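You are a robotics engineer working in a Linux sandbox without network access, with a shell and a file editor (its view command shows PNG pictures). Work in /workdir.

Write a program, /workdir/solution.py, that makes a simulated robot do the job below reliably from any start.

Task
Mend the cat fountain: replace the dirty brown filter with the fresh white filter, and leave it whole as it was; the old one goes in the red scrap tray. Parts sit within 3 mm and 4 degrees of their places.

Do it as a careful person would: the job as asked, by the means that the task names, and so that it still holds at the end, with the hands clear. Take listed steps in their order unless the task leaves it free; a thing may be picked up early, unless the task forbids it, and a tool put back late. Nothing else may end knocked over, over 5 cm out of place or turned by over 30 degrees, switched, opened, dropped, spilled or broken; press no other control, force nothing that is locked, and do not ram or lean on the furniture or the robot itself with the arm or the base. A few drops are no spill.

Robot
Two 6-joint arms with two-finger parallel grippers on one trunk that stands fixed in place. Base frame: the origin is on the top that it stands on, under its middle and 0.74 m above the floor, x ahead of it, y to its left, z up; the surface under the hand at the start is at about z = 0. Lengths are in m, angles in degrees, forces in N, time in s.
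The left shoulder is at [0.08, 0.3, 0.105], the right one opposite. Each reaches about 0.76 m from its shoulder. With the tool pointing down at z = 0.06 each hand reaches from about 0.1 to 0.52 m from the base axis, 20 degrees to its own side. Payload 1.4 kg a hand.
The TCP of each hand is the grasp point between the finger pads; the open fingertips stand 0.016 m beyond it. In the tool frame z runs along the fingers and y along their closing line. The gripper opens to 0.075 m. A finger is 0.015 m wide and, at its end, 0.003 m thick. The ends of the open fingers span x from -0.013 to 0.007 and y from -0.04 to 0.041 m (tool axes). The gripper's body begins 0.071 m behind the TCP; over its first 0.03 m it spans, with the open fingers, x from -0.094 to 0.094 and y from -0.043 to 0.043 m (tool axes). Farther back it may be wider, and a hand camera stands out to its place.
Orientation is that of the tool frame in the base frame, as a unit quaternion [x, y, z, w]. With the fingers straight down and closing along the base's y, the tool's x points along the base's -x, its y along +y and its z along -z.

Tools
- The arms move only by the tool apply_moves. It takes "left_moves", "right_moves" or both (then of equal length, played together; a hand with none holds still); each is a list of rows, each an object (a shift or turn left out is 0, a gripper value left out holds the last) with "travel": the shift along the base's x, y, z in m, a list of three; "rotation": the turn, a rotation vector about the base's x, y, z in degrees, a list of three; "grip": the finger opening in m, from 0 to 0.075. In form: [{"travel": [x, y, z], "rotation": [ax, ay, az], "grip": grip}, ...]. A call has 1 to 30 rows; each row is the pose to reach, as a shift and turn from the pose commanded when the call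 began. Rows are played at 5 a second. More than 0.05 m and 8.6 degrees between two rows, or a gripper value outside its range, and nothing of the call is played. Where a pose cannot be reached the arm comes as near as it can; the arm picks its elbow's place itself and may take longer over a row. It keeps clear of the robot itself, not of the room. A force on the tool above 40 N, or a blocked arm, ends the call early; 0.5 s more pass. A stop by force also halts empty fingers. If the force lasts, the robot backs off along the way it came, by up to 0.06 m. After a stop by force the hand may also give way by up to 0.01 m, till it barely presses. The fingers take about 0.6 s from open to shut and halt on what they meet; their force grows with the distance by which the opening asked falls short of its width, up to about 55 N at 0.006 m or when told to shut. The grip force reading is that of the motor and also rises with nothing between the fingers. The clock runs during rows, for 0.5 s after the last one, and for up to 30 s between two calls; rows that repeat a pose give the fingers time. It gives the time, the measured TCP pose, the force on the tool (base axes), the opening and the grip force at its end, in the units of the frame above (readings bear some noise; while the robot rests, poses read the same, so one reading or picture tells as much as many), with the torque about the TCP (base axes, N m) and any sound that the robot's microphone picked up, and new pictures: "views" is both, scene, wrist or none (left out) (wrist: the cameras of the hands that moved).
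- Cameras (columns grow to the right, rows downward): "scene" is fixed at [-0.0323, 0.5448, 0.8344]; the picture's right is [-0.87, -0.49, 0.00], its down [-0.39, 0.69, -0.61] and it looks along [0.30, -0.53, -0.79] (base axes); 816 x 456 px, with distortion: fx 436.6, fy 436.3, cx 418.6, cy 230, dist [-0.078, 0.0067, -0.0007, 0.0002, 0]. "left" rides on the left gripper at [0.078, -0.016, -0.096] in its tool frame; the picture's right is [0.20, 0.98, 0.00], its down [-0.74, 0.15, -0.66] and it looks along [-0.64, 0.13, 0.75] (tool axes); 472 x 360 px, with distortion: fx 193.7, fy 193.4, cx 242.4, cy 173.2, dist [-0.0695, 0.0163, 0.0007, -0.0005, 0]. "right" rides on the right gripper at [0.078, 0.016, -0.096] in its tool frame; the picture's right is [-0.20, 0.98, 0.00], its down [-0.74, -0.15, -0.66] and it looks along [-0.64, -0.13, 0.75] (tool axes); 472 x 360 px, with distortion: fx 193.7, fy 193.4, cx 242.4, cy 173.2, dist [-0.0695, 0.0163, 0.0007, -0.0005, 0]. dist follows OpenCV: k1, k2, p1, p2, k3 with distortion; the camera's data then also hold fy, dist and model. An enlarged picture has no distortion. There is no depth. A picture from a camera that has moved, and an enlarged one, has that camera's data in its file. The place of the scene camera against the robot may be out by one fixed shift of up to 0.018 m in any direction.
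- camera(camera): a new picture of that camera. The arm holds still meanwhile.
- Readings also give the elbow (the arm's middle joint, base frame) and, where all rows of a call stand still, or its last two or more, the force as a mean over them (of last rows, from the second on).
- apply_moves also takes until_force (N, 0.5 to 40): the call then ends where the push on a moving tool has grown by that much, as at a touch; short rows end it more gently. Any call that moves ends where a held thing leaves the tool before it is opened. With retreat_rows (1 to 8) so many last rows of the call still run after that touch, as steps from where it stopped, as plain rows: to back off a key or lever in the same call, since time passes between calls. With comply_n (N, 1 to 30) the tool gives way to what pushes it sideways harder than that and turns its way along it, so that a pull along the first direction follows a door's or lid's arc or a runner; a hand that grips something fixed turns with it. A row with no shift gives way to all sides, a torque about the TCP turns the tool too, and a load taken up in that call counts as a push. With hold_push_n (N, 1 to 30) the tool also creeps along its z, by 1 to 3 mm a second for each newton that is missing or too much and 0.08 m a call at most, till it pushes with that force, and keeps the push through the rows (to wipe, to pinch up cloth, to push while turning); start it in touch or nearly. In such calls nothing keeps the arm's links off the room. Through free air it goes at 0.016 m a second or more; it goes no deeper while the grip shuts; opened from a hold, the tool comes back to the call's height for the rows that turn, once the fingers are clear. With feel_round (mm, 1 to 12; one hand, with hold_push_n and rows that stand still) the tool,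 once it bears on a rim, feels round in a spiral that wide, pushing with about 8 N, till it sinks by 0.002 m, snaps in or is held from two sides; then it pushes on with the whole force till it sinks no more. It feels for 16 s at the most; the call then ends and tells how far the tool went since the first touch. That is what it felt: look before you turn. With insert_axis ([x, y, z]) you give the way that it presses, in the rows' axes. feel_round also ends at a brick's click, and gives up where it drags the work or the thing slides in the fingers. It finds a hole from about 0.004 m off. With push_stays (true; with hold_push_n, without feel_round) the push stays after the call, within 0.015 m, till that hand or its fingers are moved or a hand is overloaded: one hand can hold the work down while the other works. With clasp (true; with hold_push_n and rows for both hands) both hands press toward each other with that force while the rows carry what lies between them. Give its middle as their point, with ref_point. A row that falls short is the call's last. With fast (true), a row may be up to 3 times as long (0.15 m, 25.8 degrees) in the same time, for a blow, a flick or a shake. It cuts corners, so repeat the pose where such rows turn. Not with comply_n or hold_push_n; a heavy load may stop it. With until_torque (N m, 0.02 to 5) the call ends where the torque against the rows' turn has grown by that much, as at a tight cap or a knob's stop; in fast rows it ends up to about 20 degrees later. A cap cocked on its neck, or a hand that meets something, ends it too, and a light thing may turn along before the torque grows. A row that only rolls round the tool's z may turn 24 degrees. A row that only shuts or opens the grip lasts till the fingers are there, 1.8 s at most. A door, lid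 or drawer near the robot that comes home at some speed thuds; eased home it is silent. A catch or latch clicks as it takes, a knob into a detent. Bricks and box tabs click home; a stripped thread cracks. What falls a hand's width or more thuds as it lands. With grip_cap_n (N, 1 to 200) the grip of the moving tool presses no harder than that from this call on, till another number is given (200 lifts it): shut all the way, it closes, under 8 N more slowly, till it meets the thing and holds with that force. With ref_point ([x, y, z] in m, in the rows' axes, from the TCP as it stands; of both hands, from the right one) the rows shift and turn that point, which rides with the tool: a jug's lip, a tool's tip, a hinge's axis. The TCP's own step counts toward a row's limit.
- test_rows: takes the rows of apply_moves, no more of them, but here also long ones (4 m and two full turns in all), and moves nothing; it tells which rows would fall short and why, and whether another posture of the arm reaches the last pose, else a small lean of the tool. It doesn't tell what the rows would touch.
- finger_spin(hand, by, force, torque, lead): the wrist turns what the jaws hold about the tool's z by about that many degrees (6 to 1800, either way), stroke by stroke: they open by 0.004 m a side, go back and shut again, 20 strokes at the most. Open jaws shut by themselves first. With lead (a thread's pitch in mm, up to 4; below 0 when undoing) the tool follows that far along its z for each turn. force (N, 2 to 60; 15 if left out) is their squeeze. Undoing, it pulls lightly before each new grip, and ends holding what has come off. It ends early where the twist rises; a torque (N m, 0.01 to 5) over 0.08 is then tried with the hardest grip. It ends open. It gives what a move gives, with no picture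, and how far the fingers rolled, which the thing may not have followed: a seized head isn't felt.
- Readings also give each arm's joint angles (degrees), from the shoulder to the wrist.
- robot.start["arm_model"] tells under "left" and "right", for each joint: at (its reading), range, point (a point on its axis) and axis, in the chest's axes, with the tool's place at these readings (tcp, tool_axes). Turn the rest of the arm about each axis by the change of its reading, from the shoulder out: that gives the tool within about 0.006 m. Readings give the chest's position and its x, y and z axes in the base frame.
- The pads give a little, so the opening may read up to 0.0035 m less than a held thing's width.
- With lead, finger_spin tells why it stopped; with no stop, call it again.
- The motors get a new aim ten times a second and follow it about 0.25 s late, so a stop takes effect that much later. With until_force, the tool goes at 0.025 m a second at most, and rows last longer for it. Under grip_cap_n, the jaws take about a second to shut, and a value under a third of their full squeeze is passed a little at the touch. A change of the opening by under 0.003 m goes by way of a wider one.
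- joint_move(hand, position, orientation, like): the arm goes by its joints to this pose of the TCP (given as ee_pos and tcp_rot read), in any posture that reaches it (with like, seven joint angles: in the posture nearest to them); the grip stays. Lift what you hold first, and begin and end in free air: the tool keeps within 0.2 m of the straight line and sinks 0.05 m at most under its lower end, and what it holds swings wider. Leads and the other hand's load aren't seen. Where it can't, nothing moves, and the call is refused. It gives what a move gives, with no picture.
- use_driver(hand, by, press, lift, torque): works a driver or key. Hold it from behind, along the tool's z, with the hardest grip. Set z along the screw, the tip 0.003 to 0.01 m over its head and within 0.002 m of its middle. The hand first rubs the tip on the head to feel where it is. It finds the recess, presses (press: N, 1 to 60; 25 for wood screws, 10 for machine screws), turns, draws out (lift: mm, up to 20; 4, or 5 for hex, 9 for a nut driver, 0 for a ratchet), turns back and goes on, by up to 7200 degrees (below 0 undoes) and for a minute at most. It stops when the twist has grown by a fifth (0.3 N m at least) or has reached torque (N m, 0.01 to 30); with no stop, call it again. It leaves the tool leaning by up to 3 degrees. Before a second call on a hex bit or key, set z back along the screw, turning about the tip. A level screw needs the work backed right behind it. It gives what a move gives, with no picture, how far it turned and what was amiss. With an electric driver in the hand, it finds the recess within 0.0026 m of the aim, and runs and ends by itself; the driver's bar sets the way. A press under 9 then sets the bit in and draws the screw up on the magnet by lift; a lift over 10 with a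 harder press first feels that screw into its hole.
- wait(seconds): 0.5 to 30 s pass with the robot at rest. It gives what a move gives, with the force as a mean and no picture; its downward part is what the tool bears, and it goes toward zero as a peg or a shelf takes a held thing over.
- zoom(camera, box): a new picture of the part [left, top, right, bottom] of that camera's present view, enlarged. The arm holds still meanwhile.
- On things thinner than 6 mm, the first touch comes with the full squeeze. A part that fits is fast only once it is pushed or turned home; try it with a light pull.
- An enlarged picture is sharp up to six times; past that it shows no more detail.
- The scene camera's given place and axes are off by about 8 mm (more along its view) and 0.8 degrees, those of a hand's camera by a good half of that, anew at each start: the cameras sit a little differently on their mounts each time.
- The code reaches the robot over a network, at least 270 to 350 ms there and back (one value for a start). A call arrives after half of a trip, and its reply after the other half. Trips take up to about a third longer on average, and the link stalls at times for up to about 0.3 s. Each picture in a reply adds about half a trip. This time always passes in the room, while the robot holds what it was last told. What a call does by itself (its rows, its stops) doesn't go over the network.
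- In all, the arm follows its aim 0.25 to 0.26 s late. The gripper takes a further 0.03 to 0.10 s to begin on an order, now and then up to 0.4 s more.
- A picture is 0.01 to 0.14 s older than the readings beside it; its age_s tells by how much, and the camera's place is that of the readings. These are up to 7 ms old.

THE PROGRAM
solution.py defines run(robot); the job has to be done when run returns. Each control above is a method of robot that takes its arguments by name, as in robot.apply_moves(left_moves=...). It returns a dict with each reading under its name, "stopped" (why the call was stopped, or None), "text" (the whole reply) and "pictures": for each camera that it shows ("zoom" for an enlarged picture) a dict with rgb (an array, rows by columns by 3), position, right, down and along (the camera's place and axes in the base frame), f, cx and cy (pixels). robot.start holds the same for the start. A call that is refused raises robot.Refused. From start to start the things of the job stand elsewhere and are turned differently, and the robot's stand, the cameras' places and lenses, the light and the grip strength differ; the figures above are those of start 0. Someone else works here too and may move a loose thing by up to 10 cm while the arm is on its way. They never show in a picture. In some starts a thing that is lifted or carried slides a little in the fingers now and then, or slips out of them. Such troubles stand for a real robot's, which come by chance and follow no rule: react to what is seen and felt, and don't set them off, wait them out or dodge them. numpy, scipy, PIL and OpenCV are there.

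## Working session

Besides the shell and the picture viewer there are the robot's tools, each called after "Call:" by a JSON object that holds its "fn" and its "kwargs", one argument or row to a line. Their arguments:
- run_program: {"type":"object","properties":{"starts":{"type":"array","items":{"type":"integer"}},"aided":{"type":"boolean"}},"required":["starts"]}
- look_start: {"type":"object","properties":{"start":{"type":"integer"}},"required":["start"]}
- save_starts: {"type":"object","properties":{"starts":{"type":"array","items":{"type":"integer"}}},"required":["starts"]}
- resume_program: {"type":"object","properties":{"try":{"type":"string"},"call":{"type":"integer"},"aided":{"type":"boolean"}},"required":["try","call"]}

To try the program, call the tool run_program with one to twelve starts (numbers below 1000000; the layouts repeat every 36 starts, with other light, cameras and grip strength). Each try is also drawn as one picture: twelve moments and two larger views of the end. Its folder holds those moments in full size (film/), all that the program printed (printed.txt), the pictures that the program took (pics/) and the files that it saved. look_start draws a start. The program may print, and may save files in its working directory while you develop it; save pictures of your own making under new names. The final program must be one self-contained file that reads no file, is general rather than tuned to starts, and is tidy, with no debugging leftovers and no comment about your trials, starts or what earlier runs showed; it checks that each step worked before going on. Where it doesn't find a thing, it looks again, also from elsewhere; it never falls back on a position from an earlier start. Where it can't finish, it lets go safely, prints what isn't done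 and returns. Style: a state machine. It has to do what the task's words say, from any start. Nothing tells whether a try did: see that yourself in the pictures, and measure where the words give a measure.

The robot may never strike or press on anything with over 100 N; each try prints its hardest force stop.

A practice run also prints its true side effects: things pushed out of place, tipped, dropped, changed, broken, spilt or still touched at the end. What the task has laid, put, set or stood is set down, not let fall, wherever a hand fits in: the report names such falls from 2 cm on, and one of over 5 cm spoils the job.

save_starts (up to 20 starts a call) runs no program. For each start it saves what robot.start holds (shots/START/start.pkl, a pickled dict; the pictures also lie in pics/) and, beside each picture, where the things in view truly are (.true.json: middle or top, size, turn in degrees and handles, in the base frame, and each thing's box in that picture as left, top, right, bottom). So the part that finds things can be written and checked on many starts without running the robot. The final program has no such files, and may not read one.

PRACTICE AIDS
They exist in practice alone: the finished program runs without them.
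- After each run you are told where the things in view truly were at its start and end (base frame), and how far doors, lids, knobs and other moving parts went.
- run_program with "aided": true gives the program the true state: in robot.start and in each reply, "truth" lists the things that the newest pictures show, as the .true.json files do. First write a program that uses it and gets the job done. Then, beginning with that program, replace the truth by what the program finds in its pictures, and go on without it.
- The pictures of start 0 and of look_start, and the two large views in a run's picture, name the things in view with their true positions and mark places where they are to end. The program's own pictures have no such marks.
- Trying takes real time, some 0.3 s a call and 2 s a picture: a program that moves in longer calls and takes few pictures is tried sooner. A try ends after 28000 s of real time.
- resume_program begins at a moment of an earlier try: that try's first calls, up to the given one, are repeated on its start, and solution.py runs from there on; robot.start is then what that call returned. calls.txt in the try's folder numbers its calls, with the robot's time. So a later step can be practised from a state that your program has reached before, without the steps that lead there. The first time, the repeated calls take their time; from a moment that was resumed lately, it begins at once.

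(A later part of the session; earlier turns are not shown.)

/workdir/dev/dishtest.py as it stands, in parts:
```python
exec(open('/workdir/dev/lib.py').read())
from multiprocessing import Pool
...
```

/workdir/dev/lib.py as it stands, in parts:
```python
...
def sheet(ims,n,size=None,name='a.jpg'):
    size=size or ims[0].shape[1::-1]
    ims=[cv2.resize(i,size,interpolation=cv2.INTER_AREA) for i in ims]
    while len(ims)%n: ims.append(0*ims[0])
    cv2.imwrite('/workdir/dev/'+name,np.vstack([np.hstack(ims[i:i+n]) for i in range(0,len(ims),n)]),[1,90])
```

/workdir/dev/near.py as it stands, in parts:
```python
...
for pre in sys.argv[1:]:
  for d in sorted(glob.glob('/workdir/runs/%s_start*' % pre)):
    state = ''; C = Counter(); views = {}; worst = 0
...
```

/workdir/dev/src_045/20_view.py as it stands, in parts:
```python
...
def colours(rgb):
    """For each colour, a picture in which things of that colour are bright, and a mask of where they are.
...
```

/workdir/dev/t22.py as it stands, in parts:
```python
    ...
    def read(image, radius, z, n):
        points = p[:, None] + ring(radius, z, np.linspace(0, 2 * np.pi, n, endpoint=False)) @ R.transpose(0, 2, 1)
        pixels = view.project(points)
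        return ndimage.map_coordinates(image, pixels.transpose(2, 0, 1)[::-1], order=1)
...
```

View /workdir/dev/ends045.jpg

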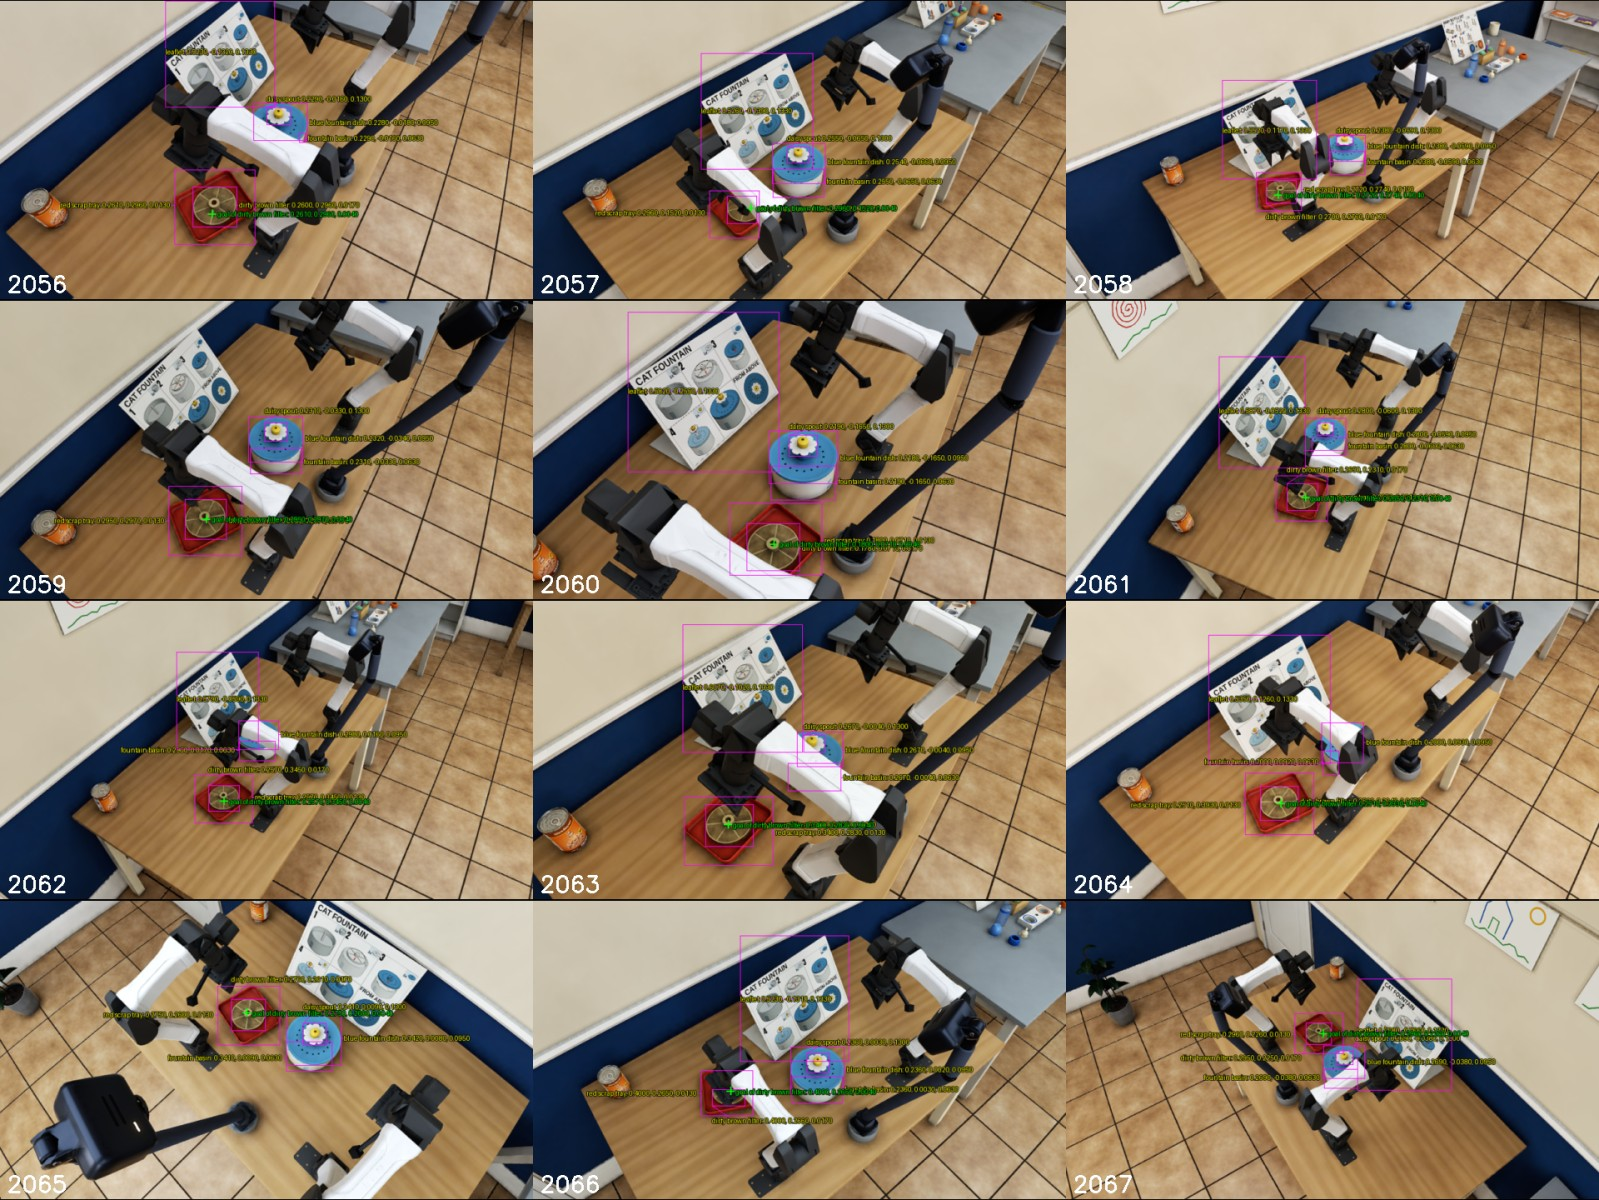

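```bash
cd /workdir/dev; cat > seated.py <<'P'
exec(open('/workdir/dev/lib.py').read())
ims=[]
for r in sorted(glob.glob('/workdir/runs/%s_start*'%sys.argv[1])):
    pick=None
    for f in sorted(glob.glob(r+'/pics/*_zoom.png'),key=lambda f:int(os.path.basename(f).split('_')[0])):
        im=cv2.imread(f);m=colours(im[:,:,::-1].astype(np.float32))[1]
        c=np.s_[90:270,130:340]
        if m['white'][c].mean()>0.6 and m['blue'][c].mean()<0.03: pick=(im,os.path.basename(f))
    im=pick[0].copy();cv2.putText(im,r.split('start')[1]+' '+pick[1][:3],(6,26),0,0.9,(255,0,255),2);ims.append(im)
sheet(ims,4,(400,305))
P
python3 seated.py 045
```

```text
(no output)
```

View /workdir/dev/a.jpg

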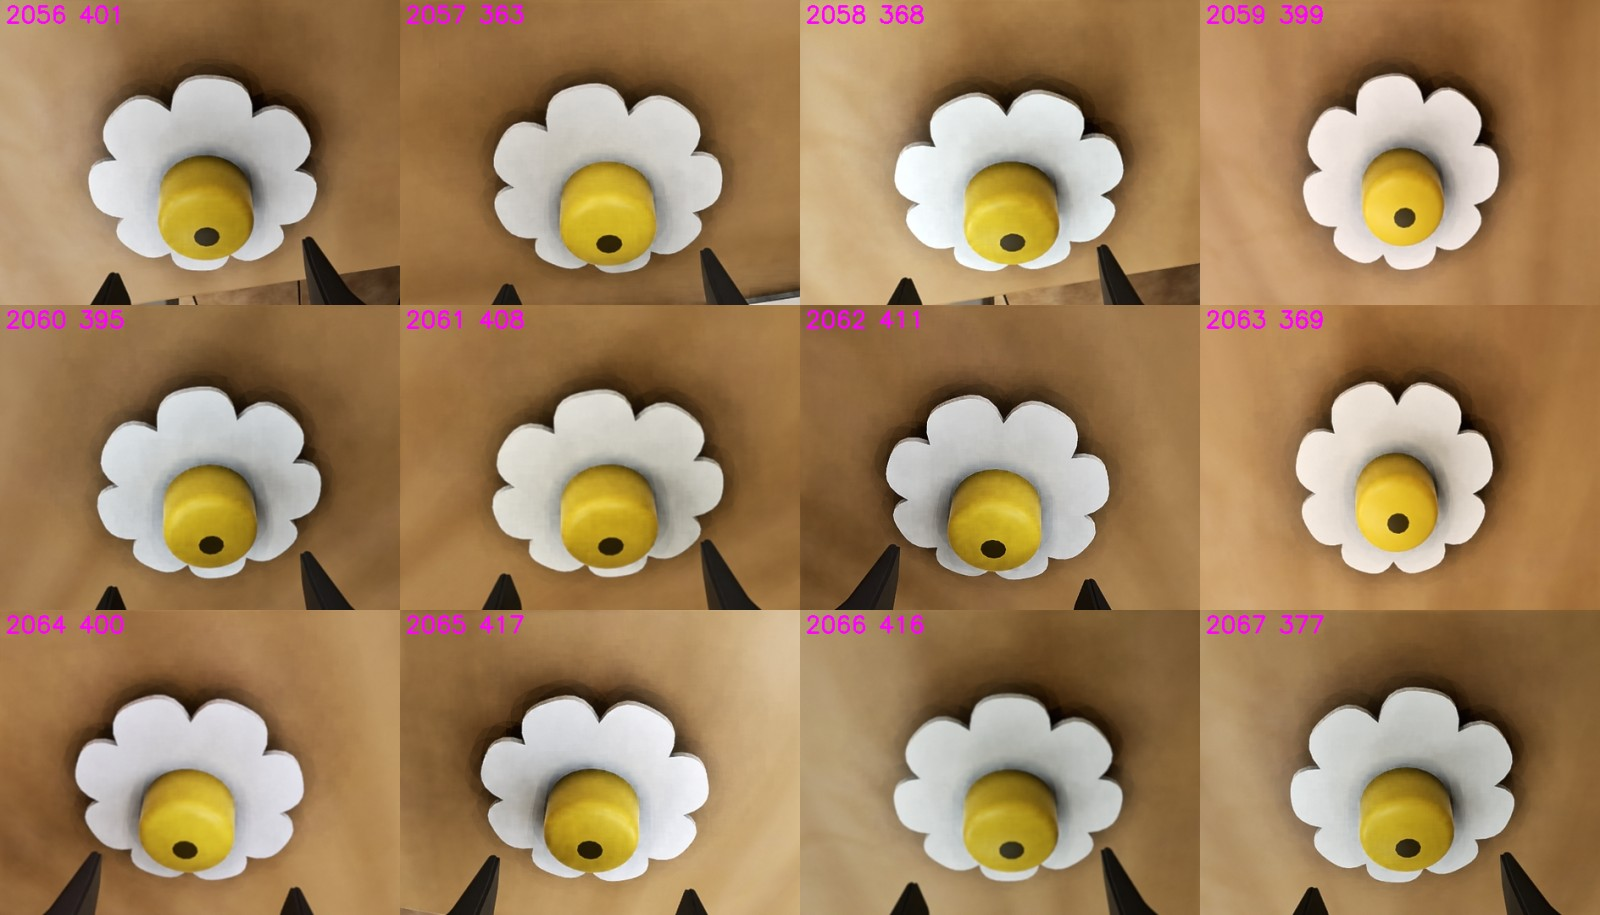

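Call:
{"fn": "run_program", "kwargs": {
  "starts": [2068,2070,2071,2072,2073,2074,2075,2076,2077,2078,2079,2080],
  "aided": false
}}

```text
start 2068: the program ran to its end; ended at 674 s after 435 calls; force stops 0; side effects: none; picture: runs/046_start2068/film.png
truly, at the start (base frame, m): fountain basin middle [0.331, -0.052, 0.063], turned -58.0 degrees; fresh white filter middle [0.363, -0.333, 0.013], turned 158.0 degrees; blue fountain dish middle [0.331, -0.052, 0.095], turned -58.0 degrees; daisy spout middle [0.331, -0.052, 0.13], turned -58.0 degrees; scrap tray top [0.332, 0.231, 0.004], turned -86.0 degrees; red scrap tray middle [0.332, 0.231, 0.013], turned -86.0 degrees; leaflet middle [0.592, -0.138, 0.133], turned -85.0 degrees; can of pet food middle [0.65, 0.53, 0.055], turned -82.0 degrees
truly, at the end (base frame, m): fountain basin middle [0.331, -0.052, 0.063], turned -58.0 degrees; blue fountain dish middle [0.331, -0.052, 0.095], turned -59.0 degrees; daisy spout middle [0.331, -0.052, 0.13], turned -59.0 degrees; dirty brown filter middle [0.33, 0.23, 0.017], turned -19.0 degrees; scrap tray top [0.332, 0.231, 0.004], turned -86.0 degrees; red scrap tray middle [0.332, 0.231, 0.013], turned -86.0 degrees; leaflet middle [0.592, -0.138, 0.133], turned -85.0 degrees
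GRASP: the daisy has moved
The fountain is whole, with the fresh filter in it; the dirty one lies in the tray.

start 2070: the program ran to its end; ended at 754 s after 468 calls; force stops 0; side effects: none; picture: runs/046_start2070/film.png
truly, at the start (base frame, m): fountain basin middle [0.299, 0.009, 0.063], turned -99.0 degrees; fresh white filter middle [0.411, -0.217, 0.013], turned -34.0 degrees; blue fountain dish middle [0.299, 0.009, 0.095], turned -99.0 degrees; daisy spout middle [0.299, 0.009, 0.13], turned -99.0 degrees; scrap tray top [0.268, 0.275, 0.004], turned -107.0 degrees; red scrap tray middle [0.268, 0.275, 0.013], turned -107.0 degrees; leaflet middle [0.618, -0.11, 0.133], turned -88.0 degrees; can of pet food middle [0.65, 0.58, 0.055], turned -82.0 degrees
truly, at the end (base frame, m): fountain basin middle [0.299, 0.009, 0.063], turned -99.0 degrees; blue fountain dish middle [0.299, 0.008, 0.095], turned -99.0 degrees; daisy spout middle [0.299, 0.009, 0.13], turned -9.0 degrees; dirty brown filter middle [0.269, 0.276, 0.017], turned -43.0 degrees; scrap tray top [0.268, 0.275, 0.004], turned -107.0 degrees; red scrap tray middle [0.268, 0.275, 0.013], turned -107.0 degrees; leaflet middle [0.618, -0.11, 0.133], turned -88.0 degrees
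CARRY: the left arm was stopped (stopped in row 30 (left hand): the held thing left the tool; the commanded pose is now the measured one)
LIFT: the right arm was stopped (stopped in row 6 (right hand): the held thing left the tool; the commanded pose is now the measured one)
LIFT: the left arm was stopped (stopped in row 13 (left hand): the held thing left the tool; the commanded pose is now the measured one)
The fountain is whole, with the fresh filter in it; the dirty one lies in the tray.

start 2071: the program ran to its end; ended at 622 s after 410 calls; force stops 0; side effects: none; picture: runs/046_start2071/film.png
truly, at the start (base frame, m): fountain basin middle [0.289, 0.001, 0.063], turned -94.0 degrees; fresh white filter middle [0.238, -0.227, 0.013], turned -124.0 degrees; blue fountain dish middle [0.289, 0.001, 0.095], turned -94.0 degrees; daisy spout middle [0.289, 0.001, 0.13], turned -94.0 degrees; scrap tray top [0.302, 0.226, 0.004], turned -98.0 degrees; red scrap tray middle [0.302, 0.226, 0.013], turned -98.0 degrees; leaflet middle [0.519, 0.068, 0.133], turned -90.0 degrees; can of pet food middle [0.6, 0.63, 0.055], turned -82.0 degrees
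truly, at the end (base frame, m): fountain basin middle [0.289, 0.001, 0.063], turned -94.0 degrees; blue fountain dish middle [0.288, 0.002, 0.095], turned -94.0 degrees; daisy spout middle [0.289, 0.001, 0.13], turned -94.0 degrees; dirty brown filter middle [0.302, 0.226, 0.017], turned -55.0 degrees; scrap tray top [0.302, 0.226, 0.004], turned -98.0 degrees; red scrap tray middle [0.302, 0.226, 0.013], turned -98.0 degrees; leaflet middle [0.519, 0.068, 0.133], turned -90.0 degrees
SET_DOWN: the left arm was stopped (stopped in row 8 (left hand): the held thing left the tool; the commanded pose is now the measured one)
CARRY: the left arm was stopped (stopped in row 30 (left hand): the held thing left the tool; the commanded pose is now the measured one)
The fountain is whole, with the fresh filter in it; the dirty one lies in the tray.

start 2072: the program ran to its end; ended at 618 s after 388 calls; force stops 0; side effects: none; picture: runs/046_start2072/film.png
truly, at the start (base frame, m): fountain basin middle [0.318, -0.077, 0.063], turned -107.0 degrees; fresh white filter middle [0.333, -0.327, 0.013], turned -39.0 degrees; blue fountain dish middle [0.318, -0.077, 0.095], turned -107.0 degrees; daisy spout middle [0.318, -0.077, 0.13], turned -107.0 degrees; scrap tray top [0.329, 0.294, 0.004], turned -90.0 degrees; red scrap tray middle [0.329, 0.294, 0.013], turned -90.0 degrees; leaflet middle [0.607, 0.063, 0.133], turned -92.0 degrees; can of pet food middle [0.65, 0.58, 0.055], turned -82.0 degrees
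truly, at the end (base frame, m): fountain basin middle [0.318, -0.077, 0.063], turned -107.0 degrees; blue fountain dish middle [0.318, -0.078, 0.095], turned -107.0 degrees; daisy spout middle [0.318, -0.077, 0.13], turned -107.0 degrees; dirty brown filter middle [0.326, 0.295, 0.017], turned -52.0 degrees; scrap tray top [0.329, 0.294, 0.004], turned -90.0 degrees; red scrap tray middle [0.329, 0.294, 0.013], turned -90.0 degrees
The fountain is whole, with the fresh filter in it; the dirty one lies in the tray.

start 2073: the program ran to its end; ended at 607 s after 386 calls; force stops 0; side effects: none; picture: runs/046_start2073/film.png
truly, at the start (base frame, m): fountain basin middle [0.252, 0.017, 0.063], turned -87.0 degrees; fresh white filter middle [0.325, -0.193, 0.013], turned -173.0 degrees; blue fountain dish middle [0.252, 0.017, 0.095], turned -87.0 degrees; daisy spout middle [0.252, 0.017, 0.13], turned -87.0 degrees; scrap tray top [0.241, 0.334, 0.004], turned -115.0 degrees; red scrap tray middle [0.241, 0.334, 0.013], turned -115.0 degrees; leaflet middle [0.554, -0.052, 0.133], turned -94.0 degrees; can of pet food middle [0.65, 0.63, 0.055], turned -82.0 degrees
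truly, at the end (base frame, m): fountain basin middle [0.252, 0.017, 0.063], turned -87.0 degrees; blue fountain dish middle [0.252, 0.018, 0.095], turned -87.0 degrees; daisy spout middle [0.252, 0.017, 0.13], turned -87.0 degrees; dirty brown filter middle [0.241, 0.332, 0.017], turned 2.0 degrees; scrap tray top [0.241, 0.334, 0.004], turned -115.0 degrees; red scrap tray middle [0.241, 0.334, 0.013], turned -115.0 degrees; leaflet middle [0.554, -0.052, 0.133], turned -94.0 degrees
The fountain is whole, with the fresh filter in it; the dirty one lies in the tray.

start 2074: the program ran to its end; ended at 638 s after 417 calls; force stops 0; side effects: none; picture: runs/046_start2074/film.png
truly, at the start (base frame, m): fountain basin middle [0.236, 0.068, 0.063], turned -148.0 degrees; fresh white filter middle [0.226, -0.159, 0.013], turned -32.0 degrees; blue fountain dish middle [0.236, 0.068, 0.095], turned -148.0 degrees; daisy spout middle [0.236, 0.068, 0.13], turned -148.0 degrees; scrap tray top [0.373, 0.377, 0.004], turned -86.0 degrees; red scrap tray middle [0.373, 0.377, 0.013], turned -86.0 degrees; leaflet middle [0.598, 0.085, 0.133], turned -93.0 degrees
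truly, at the end (base frame, m): fountain basin middle [0.236, 0.068, 0.063], turned -148.0 degrees; blue fountain dish middle [0.235, 0.069, 0.095], turned -148.0 degrees; daisy spout middle [0.236, 0.068, 0.13], turned -149.0 degrees; dirty brown filter middle [0.373, 0.378, 0.017], turned -79.0 degrees; scrap tray top [0.373, 0.378, 0.004], turned -86.0 degrees; red scrap tray middle [0.373, 0.378, 0.013], turned -86.0 degrees; leaflet middle [0.598, 0.085, 0.133], turned -93.0 degrees
The fountain is whole, with the fresh filter in it; the dirty one lies in the tray.

start 2075: the program ran to its end; ended at 676 s after 429 calls; force stops 0; side effects: none; picture: runs/046_start2075/film.png
truly, at the start (base frame, m): fountain basin middle [0.219, 0.027, 0.063], turned -45.0 degrees; fresh white filter middle [0.27, -0.263, 0.013], turned -12.0 degrees; blue fountain dish middle [0.219, 0.027, 0.095], turned -45.0 degrees; daisy spout middle [0.219, 0.027, 0.13], turned -45.0 degrees; scrap tray top [0.331, 0.285, 0.004], turned -96.0 degrees; red scrap tray middle [0.331, 0.285, 0.013], turned -96.0 degrees; leaflet middle [0.556, 0.076, 0.133], turned -87.0 degrees; can of pet food middle [0.6, 0.63, 0.055], turned -82.0 degrees
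truly, at the end (base frame, m): fountain basin middle [0.219, 0.027, 0.063], turned -45.0 degrees; blue fountain dish middle [0.219, 0.028, 0.095], turned -45.0 degrees; daisy spout middle [0.219, 0.027, 0.13], turned -44.0 degrees; dirty brown filter middle [0.332, 0.285, 0.017], turned 15.0 degrees; scrap tray top [0.332, 0.285, 0.004], turned -96.0 degrees; red scrap tray middle [0.332, 0.285, 0.013], turned -96.0 degrees; leaflet middle [0.556, 0.076, 0.133], turned -87.0 degrees
GRASP: the daisy has moved
The fountain is whole, with the fresh filter in it; the dirty one lies in the tray.

start 2076: the program ran to its end; ended at 630 s after 393 calls; force stops 0; side effects: none; picture: runs/046_start2076/film.png
truly, at the start (base frame, m): fountain basin middle [0.232, 0.041, 0.063], turned -84.0 degrees; fresh white filter middle [0.336, -0.231, 0.013], turned -88.0 degrees; blue fountain dish middle [0.232, 0.041, 0.095], turned -84.0 degrees; daisy spout middle [0.232, 0.041, 0.13], turned -84.0 degrees; scrap tray top [0.259, 0.334, 0.004], turned -113.0 degrees; red scrap tray middle [0.259, 0.334, 0.013], turned -113.0 degrees; leaflet middle [0.577, 0.019, 0.133], turned -81.0 degrees
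truly, at the end (base frame, m): fountain basin middle [0.232, 0.041, 0.063], turned -84.0 degrees; blue fountain dish middle [0.233, 0.04, 0.095], turned -84.0 degrees; daisy spout middle [0.232, 0.041, 0.13], turned -84.0 degrees; dirty brown filter middle [0.258, 0.333, 0.017], turned -8.0 degrees; scrap tray top [0.259, 0.334, 0.004], turned -113.0 degrees; red scrap tray middle [0.259, 0.334, 0.013], turned -113.0 degrees
The fountain is whole, with the fresh filter in it; the dirty one lies in the tray.

start 2077: the program ran to its end; ended at 687 s after 408 calls; force stops 0; side effects: none; picture: runs/046_start2077/film.png
truly, at the start (base frame, m): fountain basin middle [0.232, -0.036, 0.063], turned -121.0 degrees; fresh white filter middle [0.233, -0.311, 0.013], turned 73.0 degrees; blue fountain dish middle [0.232, -0.036, 0.095], turned -121.0 degrees; daisy spout middle [0.232, -0.036, 0.13], turned -121.0 degrees; scrap tray top [0.289, 0.228, 0.004], turned -117.0 degrees; red scrap tray middle [0.289, 0.228, 0.013], turned -117.0 degrees; leaflet middle [0.482, -0.131, 0.133], turned -94.0 degrees; can of pet food middle [0.55, 0.58, 0.055], turned -82.0 degrees
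truly, at the end (base frame, m): fountain basin middle [0.232, -0.036, 0.063], turned -121.0 degrees; blue fountain dish middle [0.233, -0.036, 0.095], turned -120.0 degrees; daisy spout middle [0.232, -0.036, 0.13], turned -120.0 degrees; dirty brown filter middle [0.288, 0.229, 0.017], turned -76.0 degrees; scrap tray top [0.289, 0.228, 0.004], turned -117.0 degrees; red scrap tray middle [0.289, 0.228, 0.013], turned -117.0 degrees; leaflet middle [0.482, -0.131, 0.133], turned -94.0 degrees; can of pet food middle [0.55, 0.58, 0.055], turned -82.0 degrees
The fountain is whole, with the fresh filter in it; the dirty one lies in the tray.

start 2078: the program ran to its end; ended at 690 s after 496 calls; force stops 0; side effects: none; picture: runs/046_start2078/film.png
truly, at the start (base frame, m): fountain basin middle [0.264, 0.054, 0.063], turned -95.0 degrees; fresh white filter middle [0.318, -0.22, 0.013], turned -172.0 degrees; blue fountain dish middle [0.264, 0.054, 0.095], turned -95.0 degrees; daisy spout middle [0.264, 0.054, 0.13], turned -95.0 degrees; scrap tray top [0.235, 0.324, 0.004], turned -71.0 degrees; red scrap tray middle [0.235, 0.324, 0.013], turned -71.0 degrees; leaflet middle [0.577, 0.176, 0.133], turned -76.0 degrees; can of pet food middle [0.65, 0.63, 0.055], turned -82.0 degrees
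truly, at the end (base frame, m): fountain basin middle [0.264, 0.054, 0.063], turned -95.0 degrees; blue fountain dish middle [0.263, 0.054, 0.095], turned -94.0 degrees; daisy spout middle [0.264, 0.054, 0.13], turned -94.0 degrees; dirty brown filter middle [0.235, 0.324, 0.017], turned -11.0 degrees; scrap tray top [0.235, 0.325, 0.004], turned -72.0 degrees; red scrap tray middle [0.235, 0.325, 0.013], turned -72.0 degrees; leaflet middle [0.577, 0.176, 0.133], turned -76.0 degrees
GRASP: the fresh filter has moved
The fountain is whole, with the fresh filter in it; the dirty one lies in the tray.

start 2079: the program ran to its end; ended at 624 s after 397 calls; force stops 0; side effects: none; picture: runs/046_start2079/film.png
truly, at the start (base frame, m): fountain basin middle [0.265, -0.041, 0.063], turned -86.0 degrees; fresh white filter middle [0.303, -0.277, 0.013], turned -112.0 degrees; blue fountain dish middle [0.265, -0.041, 0.095], turned -86.0 degrees; daisy spout middle [0.265, -0.041, 0.13], turned -86.0 degrees; scrap tray top [0.279, 0.246, 0.004], turned -97.0 degrees; red scrap tray middle [0.279, 0.246, 0.013], turned -97.0 degrees; leaflet middle [0.596, -0.089, 0.133], turned -99.0 degrees; can of pet food middle [0.65, 0.58, 0.055], turned -82.0 degrees
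truly, at the end (base frame, m): fountain basin middle [0.265, -0.041, 0.063], turned -86.0 degrees; blue fountain dish middle [0.264, -0.042, 0.095], turned -86.0 degrees; daisy spout middle [0.265, -0.041, 0.13], turned -85.0 degrees; dirty brown filter middle [0.28, 0.247, 0.017], turned -39.0 degrees; scrap tray top [0.279, 0.246, 0.004], turned -97.0 degrees; red scrap tray middle [0.279, 0.246, 0.013], turned -97.0 degrees; leaflet middle [0.596, -0.089, 0.133], turned -99.0 degrees
GRASP: the daisy has moved
The fountain is whole, with the fresh filter in it; the dirty one lies in the tray.

start 2080: the program ran to its end; ended at 606 s after 381 calls; force stops 0; side effects: none; picture: runs/046_start2080/film.png
truly, at the start (base frame, m): fountain basin middle [0.245, 0.063, 0.063], turned -82.0 degrees; fresh white filter middle [0.228, -0.143, 0.013], turned -12.0 degrees; blue fountain dish middle [0.245, 0.063, 0.095], turned -82.0 degrees; daisy spout middle [0.245, 0.063, 0.13], turned -82.0 degrees; scrap tray top [0.283, 0.281, 0.004], turned -87.0 degrees; red scrap tray middle [0.283, 0.281, 0.013], turned -87.0 degrees; leaflet middle [0.539, 0.157, 0.133], turned -97.0 degrees; can of pet food middle [0.65, 0.63, 0.055], turned -82.0 degrees
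truly, at the end (base frame, m): fountain basin middle [0.245, 0.063, 0.063], turned -82.0 degrees; blue fountain dish middle [0.245, 0.062, 0.095], turned -82.0 degrees; daisy spout middle [0.245, 0.063, 0.13], turned -82.0 degrees; dirty brown filter middle [0.284, 0.281, 0.017], turned -36.0 degrees; scrap tray top [0.283, 0.281, 0.004], turned -87.0 degrees; red scrap tray middle [0.283, 0.281, 0.013], turned -87.0 degrees; leaflet middle [0.539, 0.157, 0.133], turned -97.0 degrees
GRASP: the fresh filter has moved
The fountain is whole, with the fresh filter in it; the dirty one lies in the tray.
```

```bash
cd /workdir/dev; sed -i "s/and m\['blue'\]\[c\].mean()<0.03:/and m['blue'][c].mean()<0.03 and m['yellow'][c].mean()<0.005:/; s/sheet(ims,4,(400,305))/sheet(ims,6,(300,229))/" seated.py; python3 seated.py '04[56]'; md5sum ../solution.py sol_final_045.py ../runs/046_start2080/solution.py ../runs/045_start2056/solution.py
```

```text
1b336d4385d0bd625d65e4b1b861f739  ../solution.py
1b336d4385d0bd625d65e4b1b861f739  sol_final_045.py
1b336d4385d0bd625d65e4b1b861f739  ../runs/046_start2080/solution.py
1b336d4385d0bd625d65e4b1b861f739  ../runs/045_start2056/solution.py
```

View /workdir/dev/a.jpg

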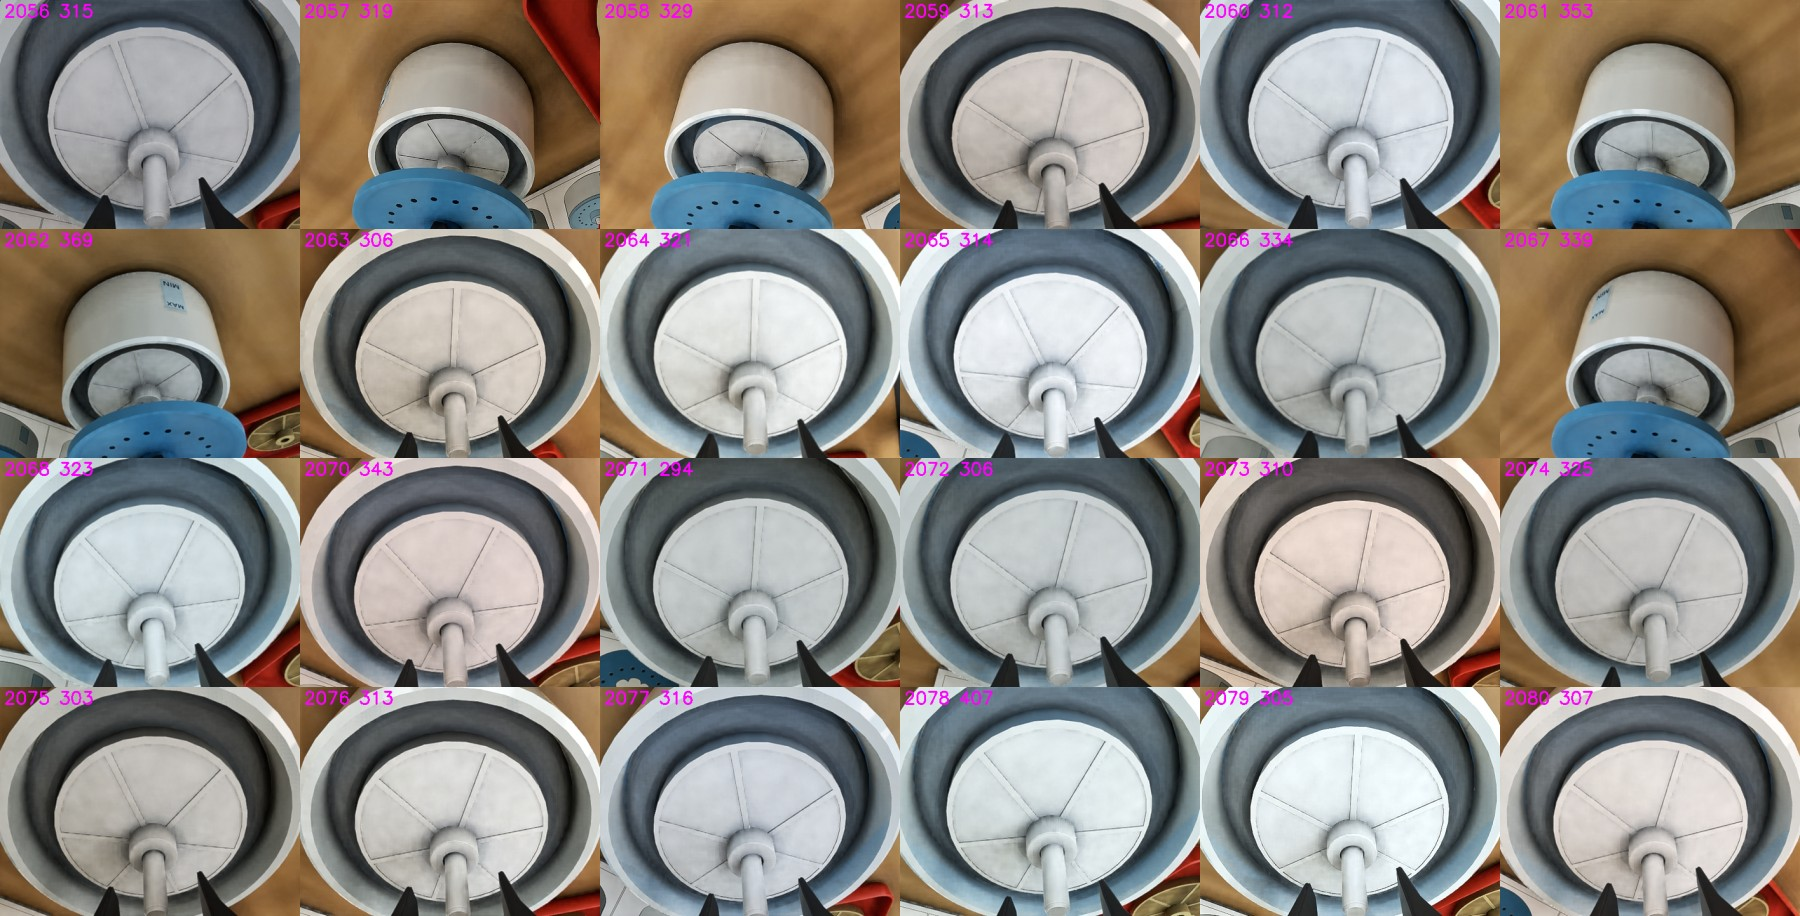

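```bash
cd /workdir; grep -nE 'open\(|pickle|imwrite|truth|INJECT|TODO|debug|trial run|start [0-9]' solution.py; grep -nE '^(import|from) ' solution.py; grep -n 'print(' solution.py; tail -4 solution.py; cat runs/04[56]_start*/printed.txt | cut -c1-60 | sort | uniq -c
```

```text
7:from collections import Counter
8:from contextlib import suppress
9:from dataclasses import dataclass, replace
10:from enum import Enum
11:from functools import lru_cache
12:from itertools import product
14:import cv2
15:import numpy as np
16:from scipy import ndimage
17:from scipy.optimize import least_squares
18:from scipy.spatial.transform import Rotation
1094:                print(f"{state.name}: {trouble}")
1638:        print("The fountain is whole, with the fresh filter in it; the dirty one lies in the tray.")
1643:        print("Not done: " + ("; ".join(f"{part.name} {where}" for part, where in self.todo) or "the last look"))


def run(robot):
    Job(robot).run()
      2 CARRY: the left arm was stopped (stopped in row 30 (left han
      3 GRASP: the daisy has moved
      1 GRASP: the dish has moved
      4 GRASP: the fresh filter has moved
      1 LIFT: the left arm was stopped (stopped in row 13 (left hand
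      1 LIFT: the right arm was stopped (stopped in row 6 (right han
      1 SET_DOWN: the left arm was stopped (stopped in row 8 (left h
     24 The fountain is whole, with the fresh filter in it; the dirt
```

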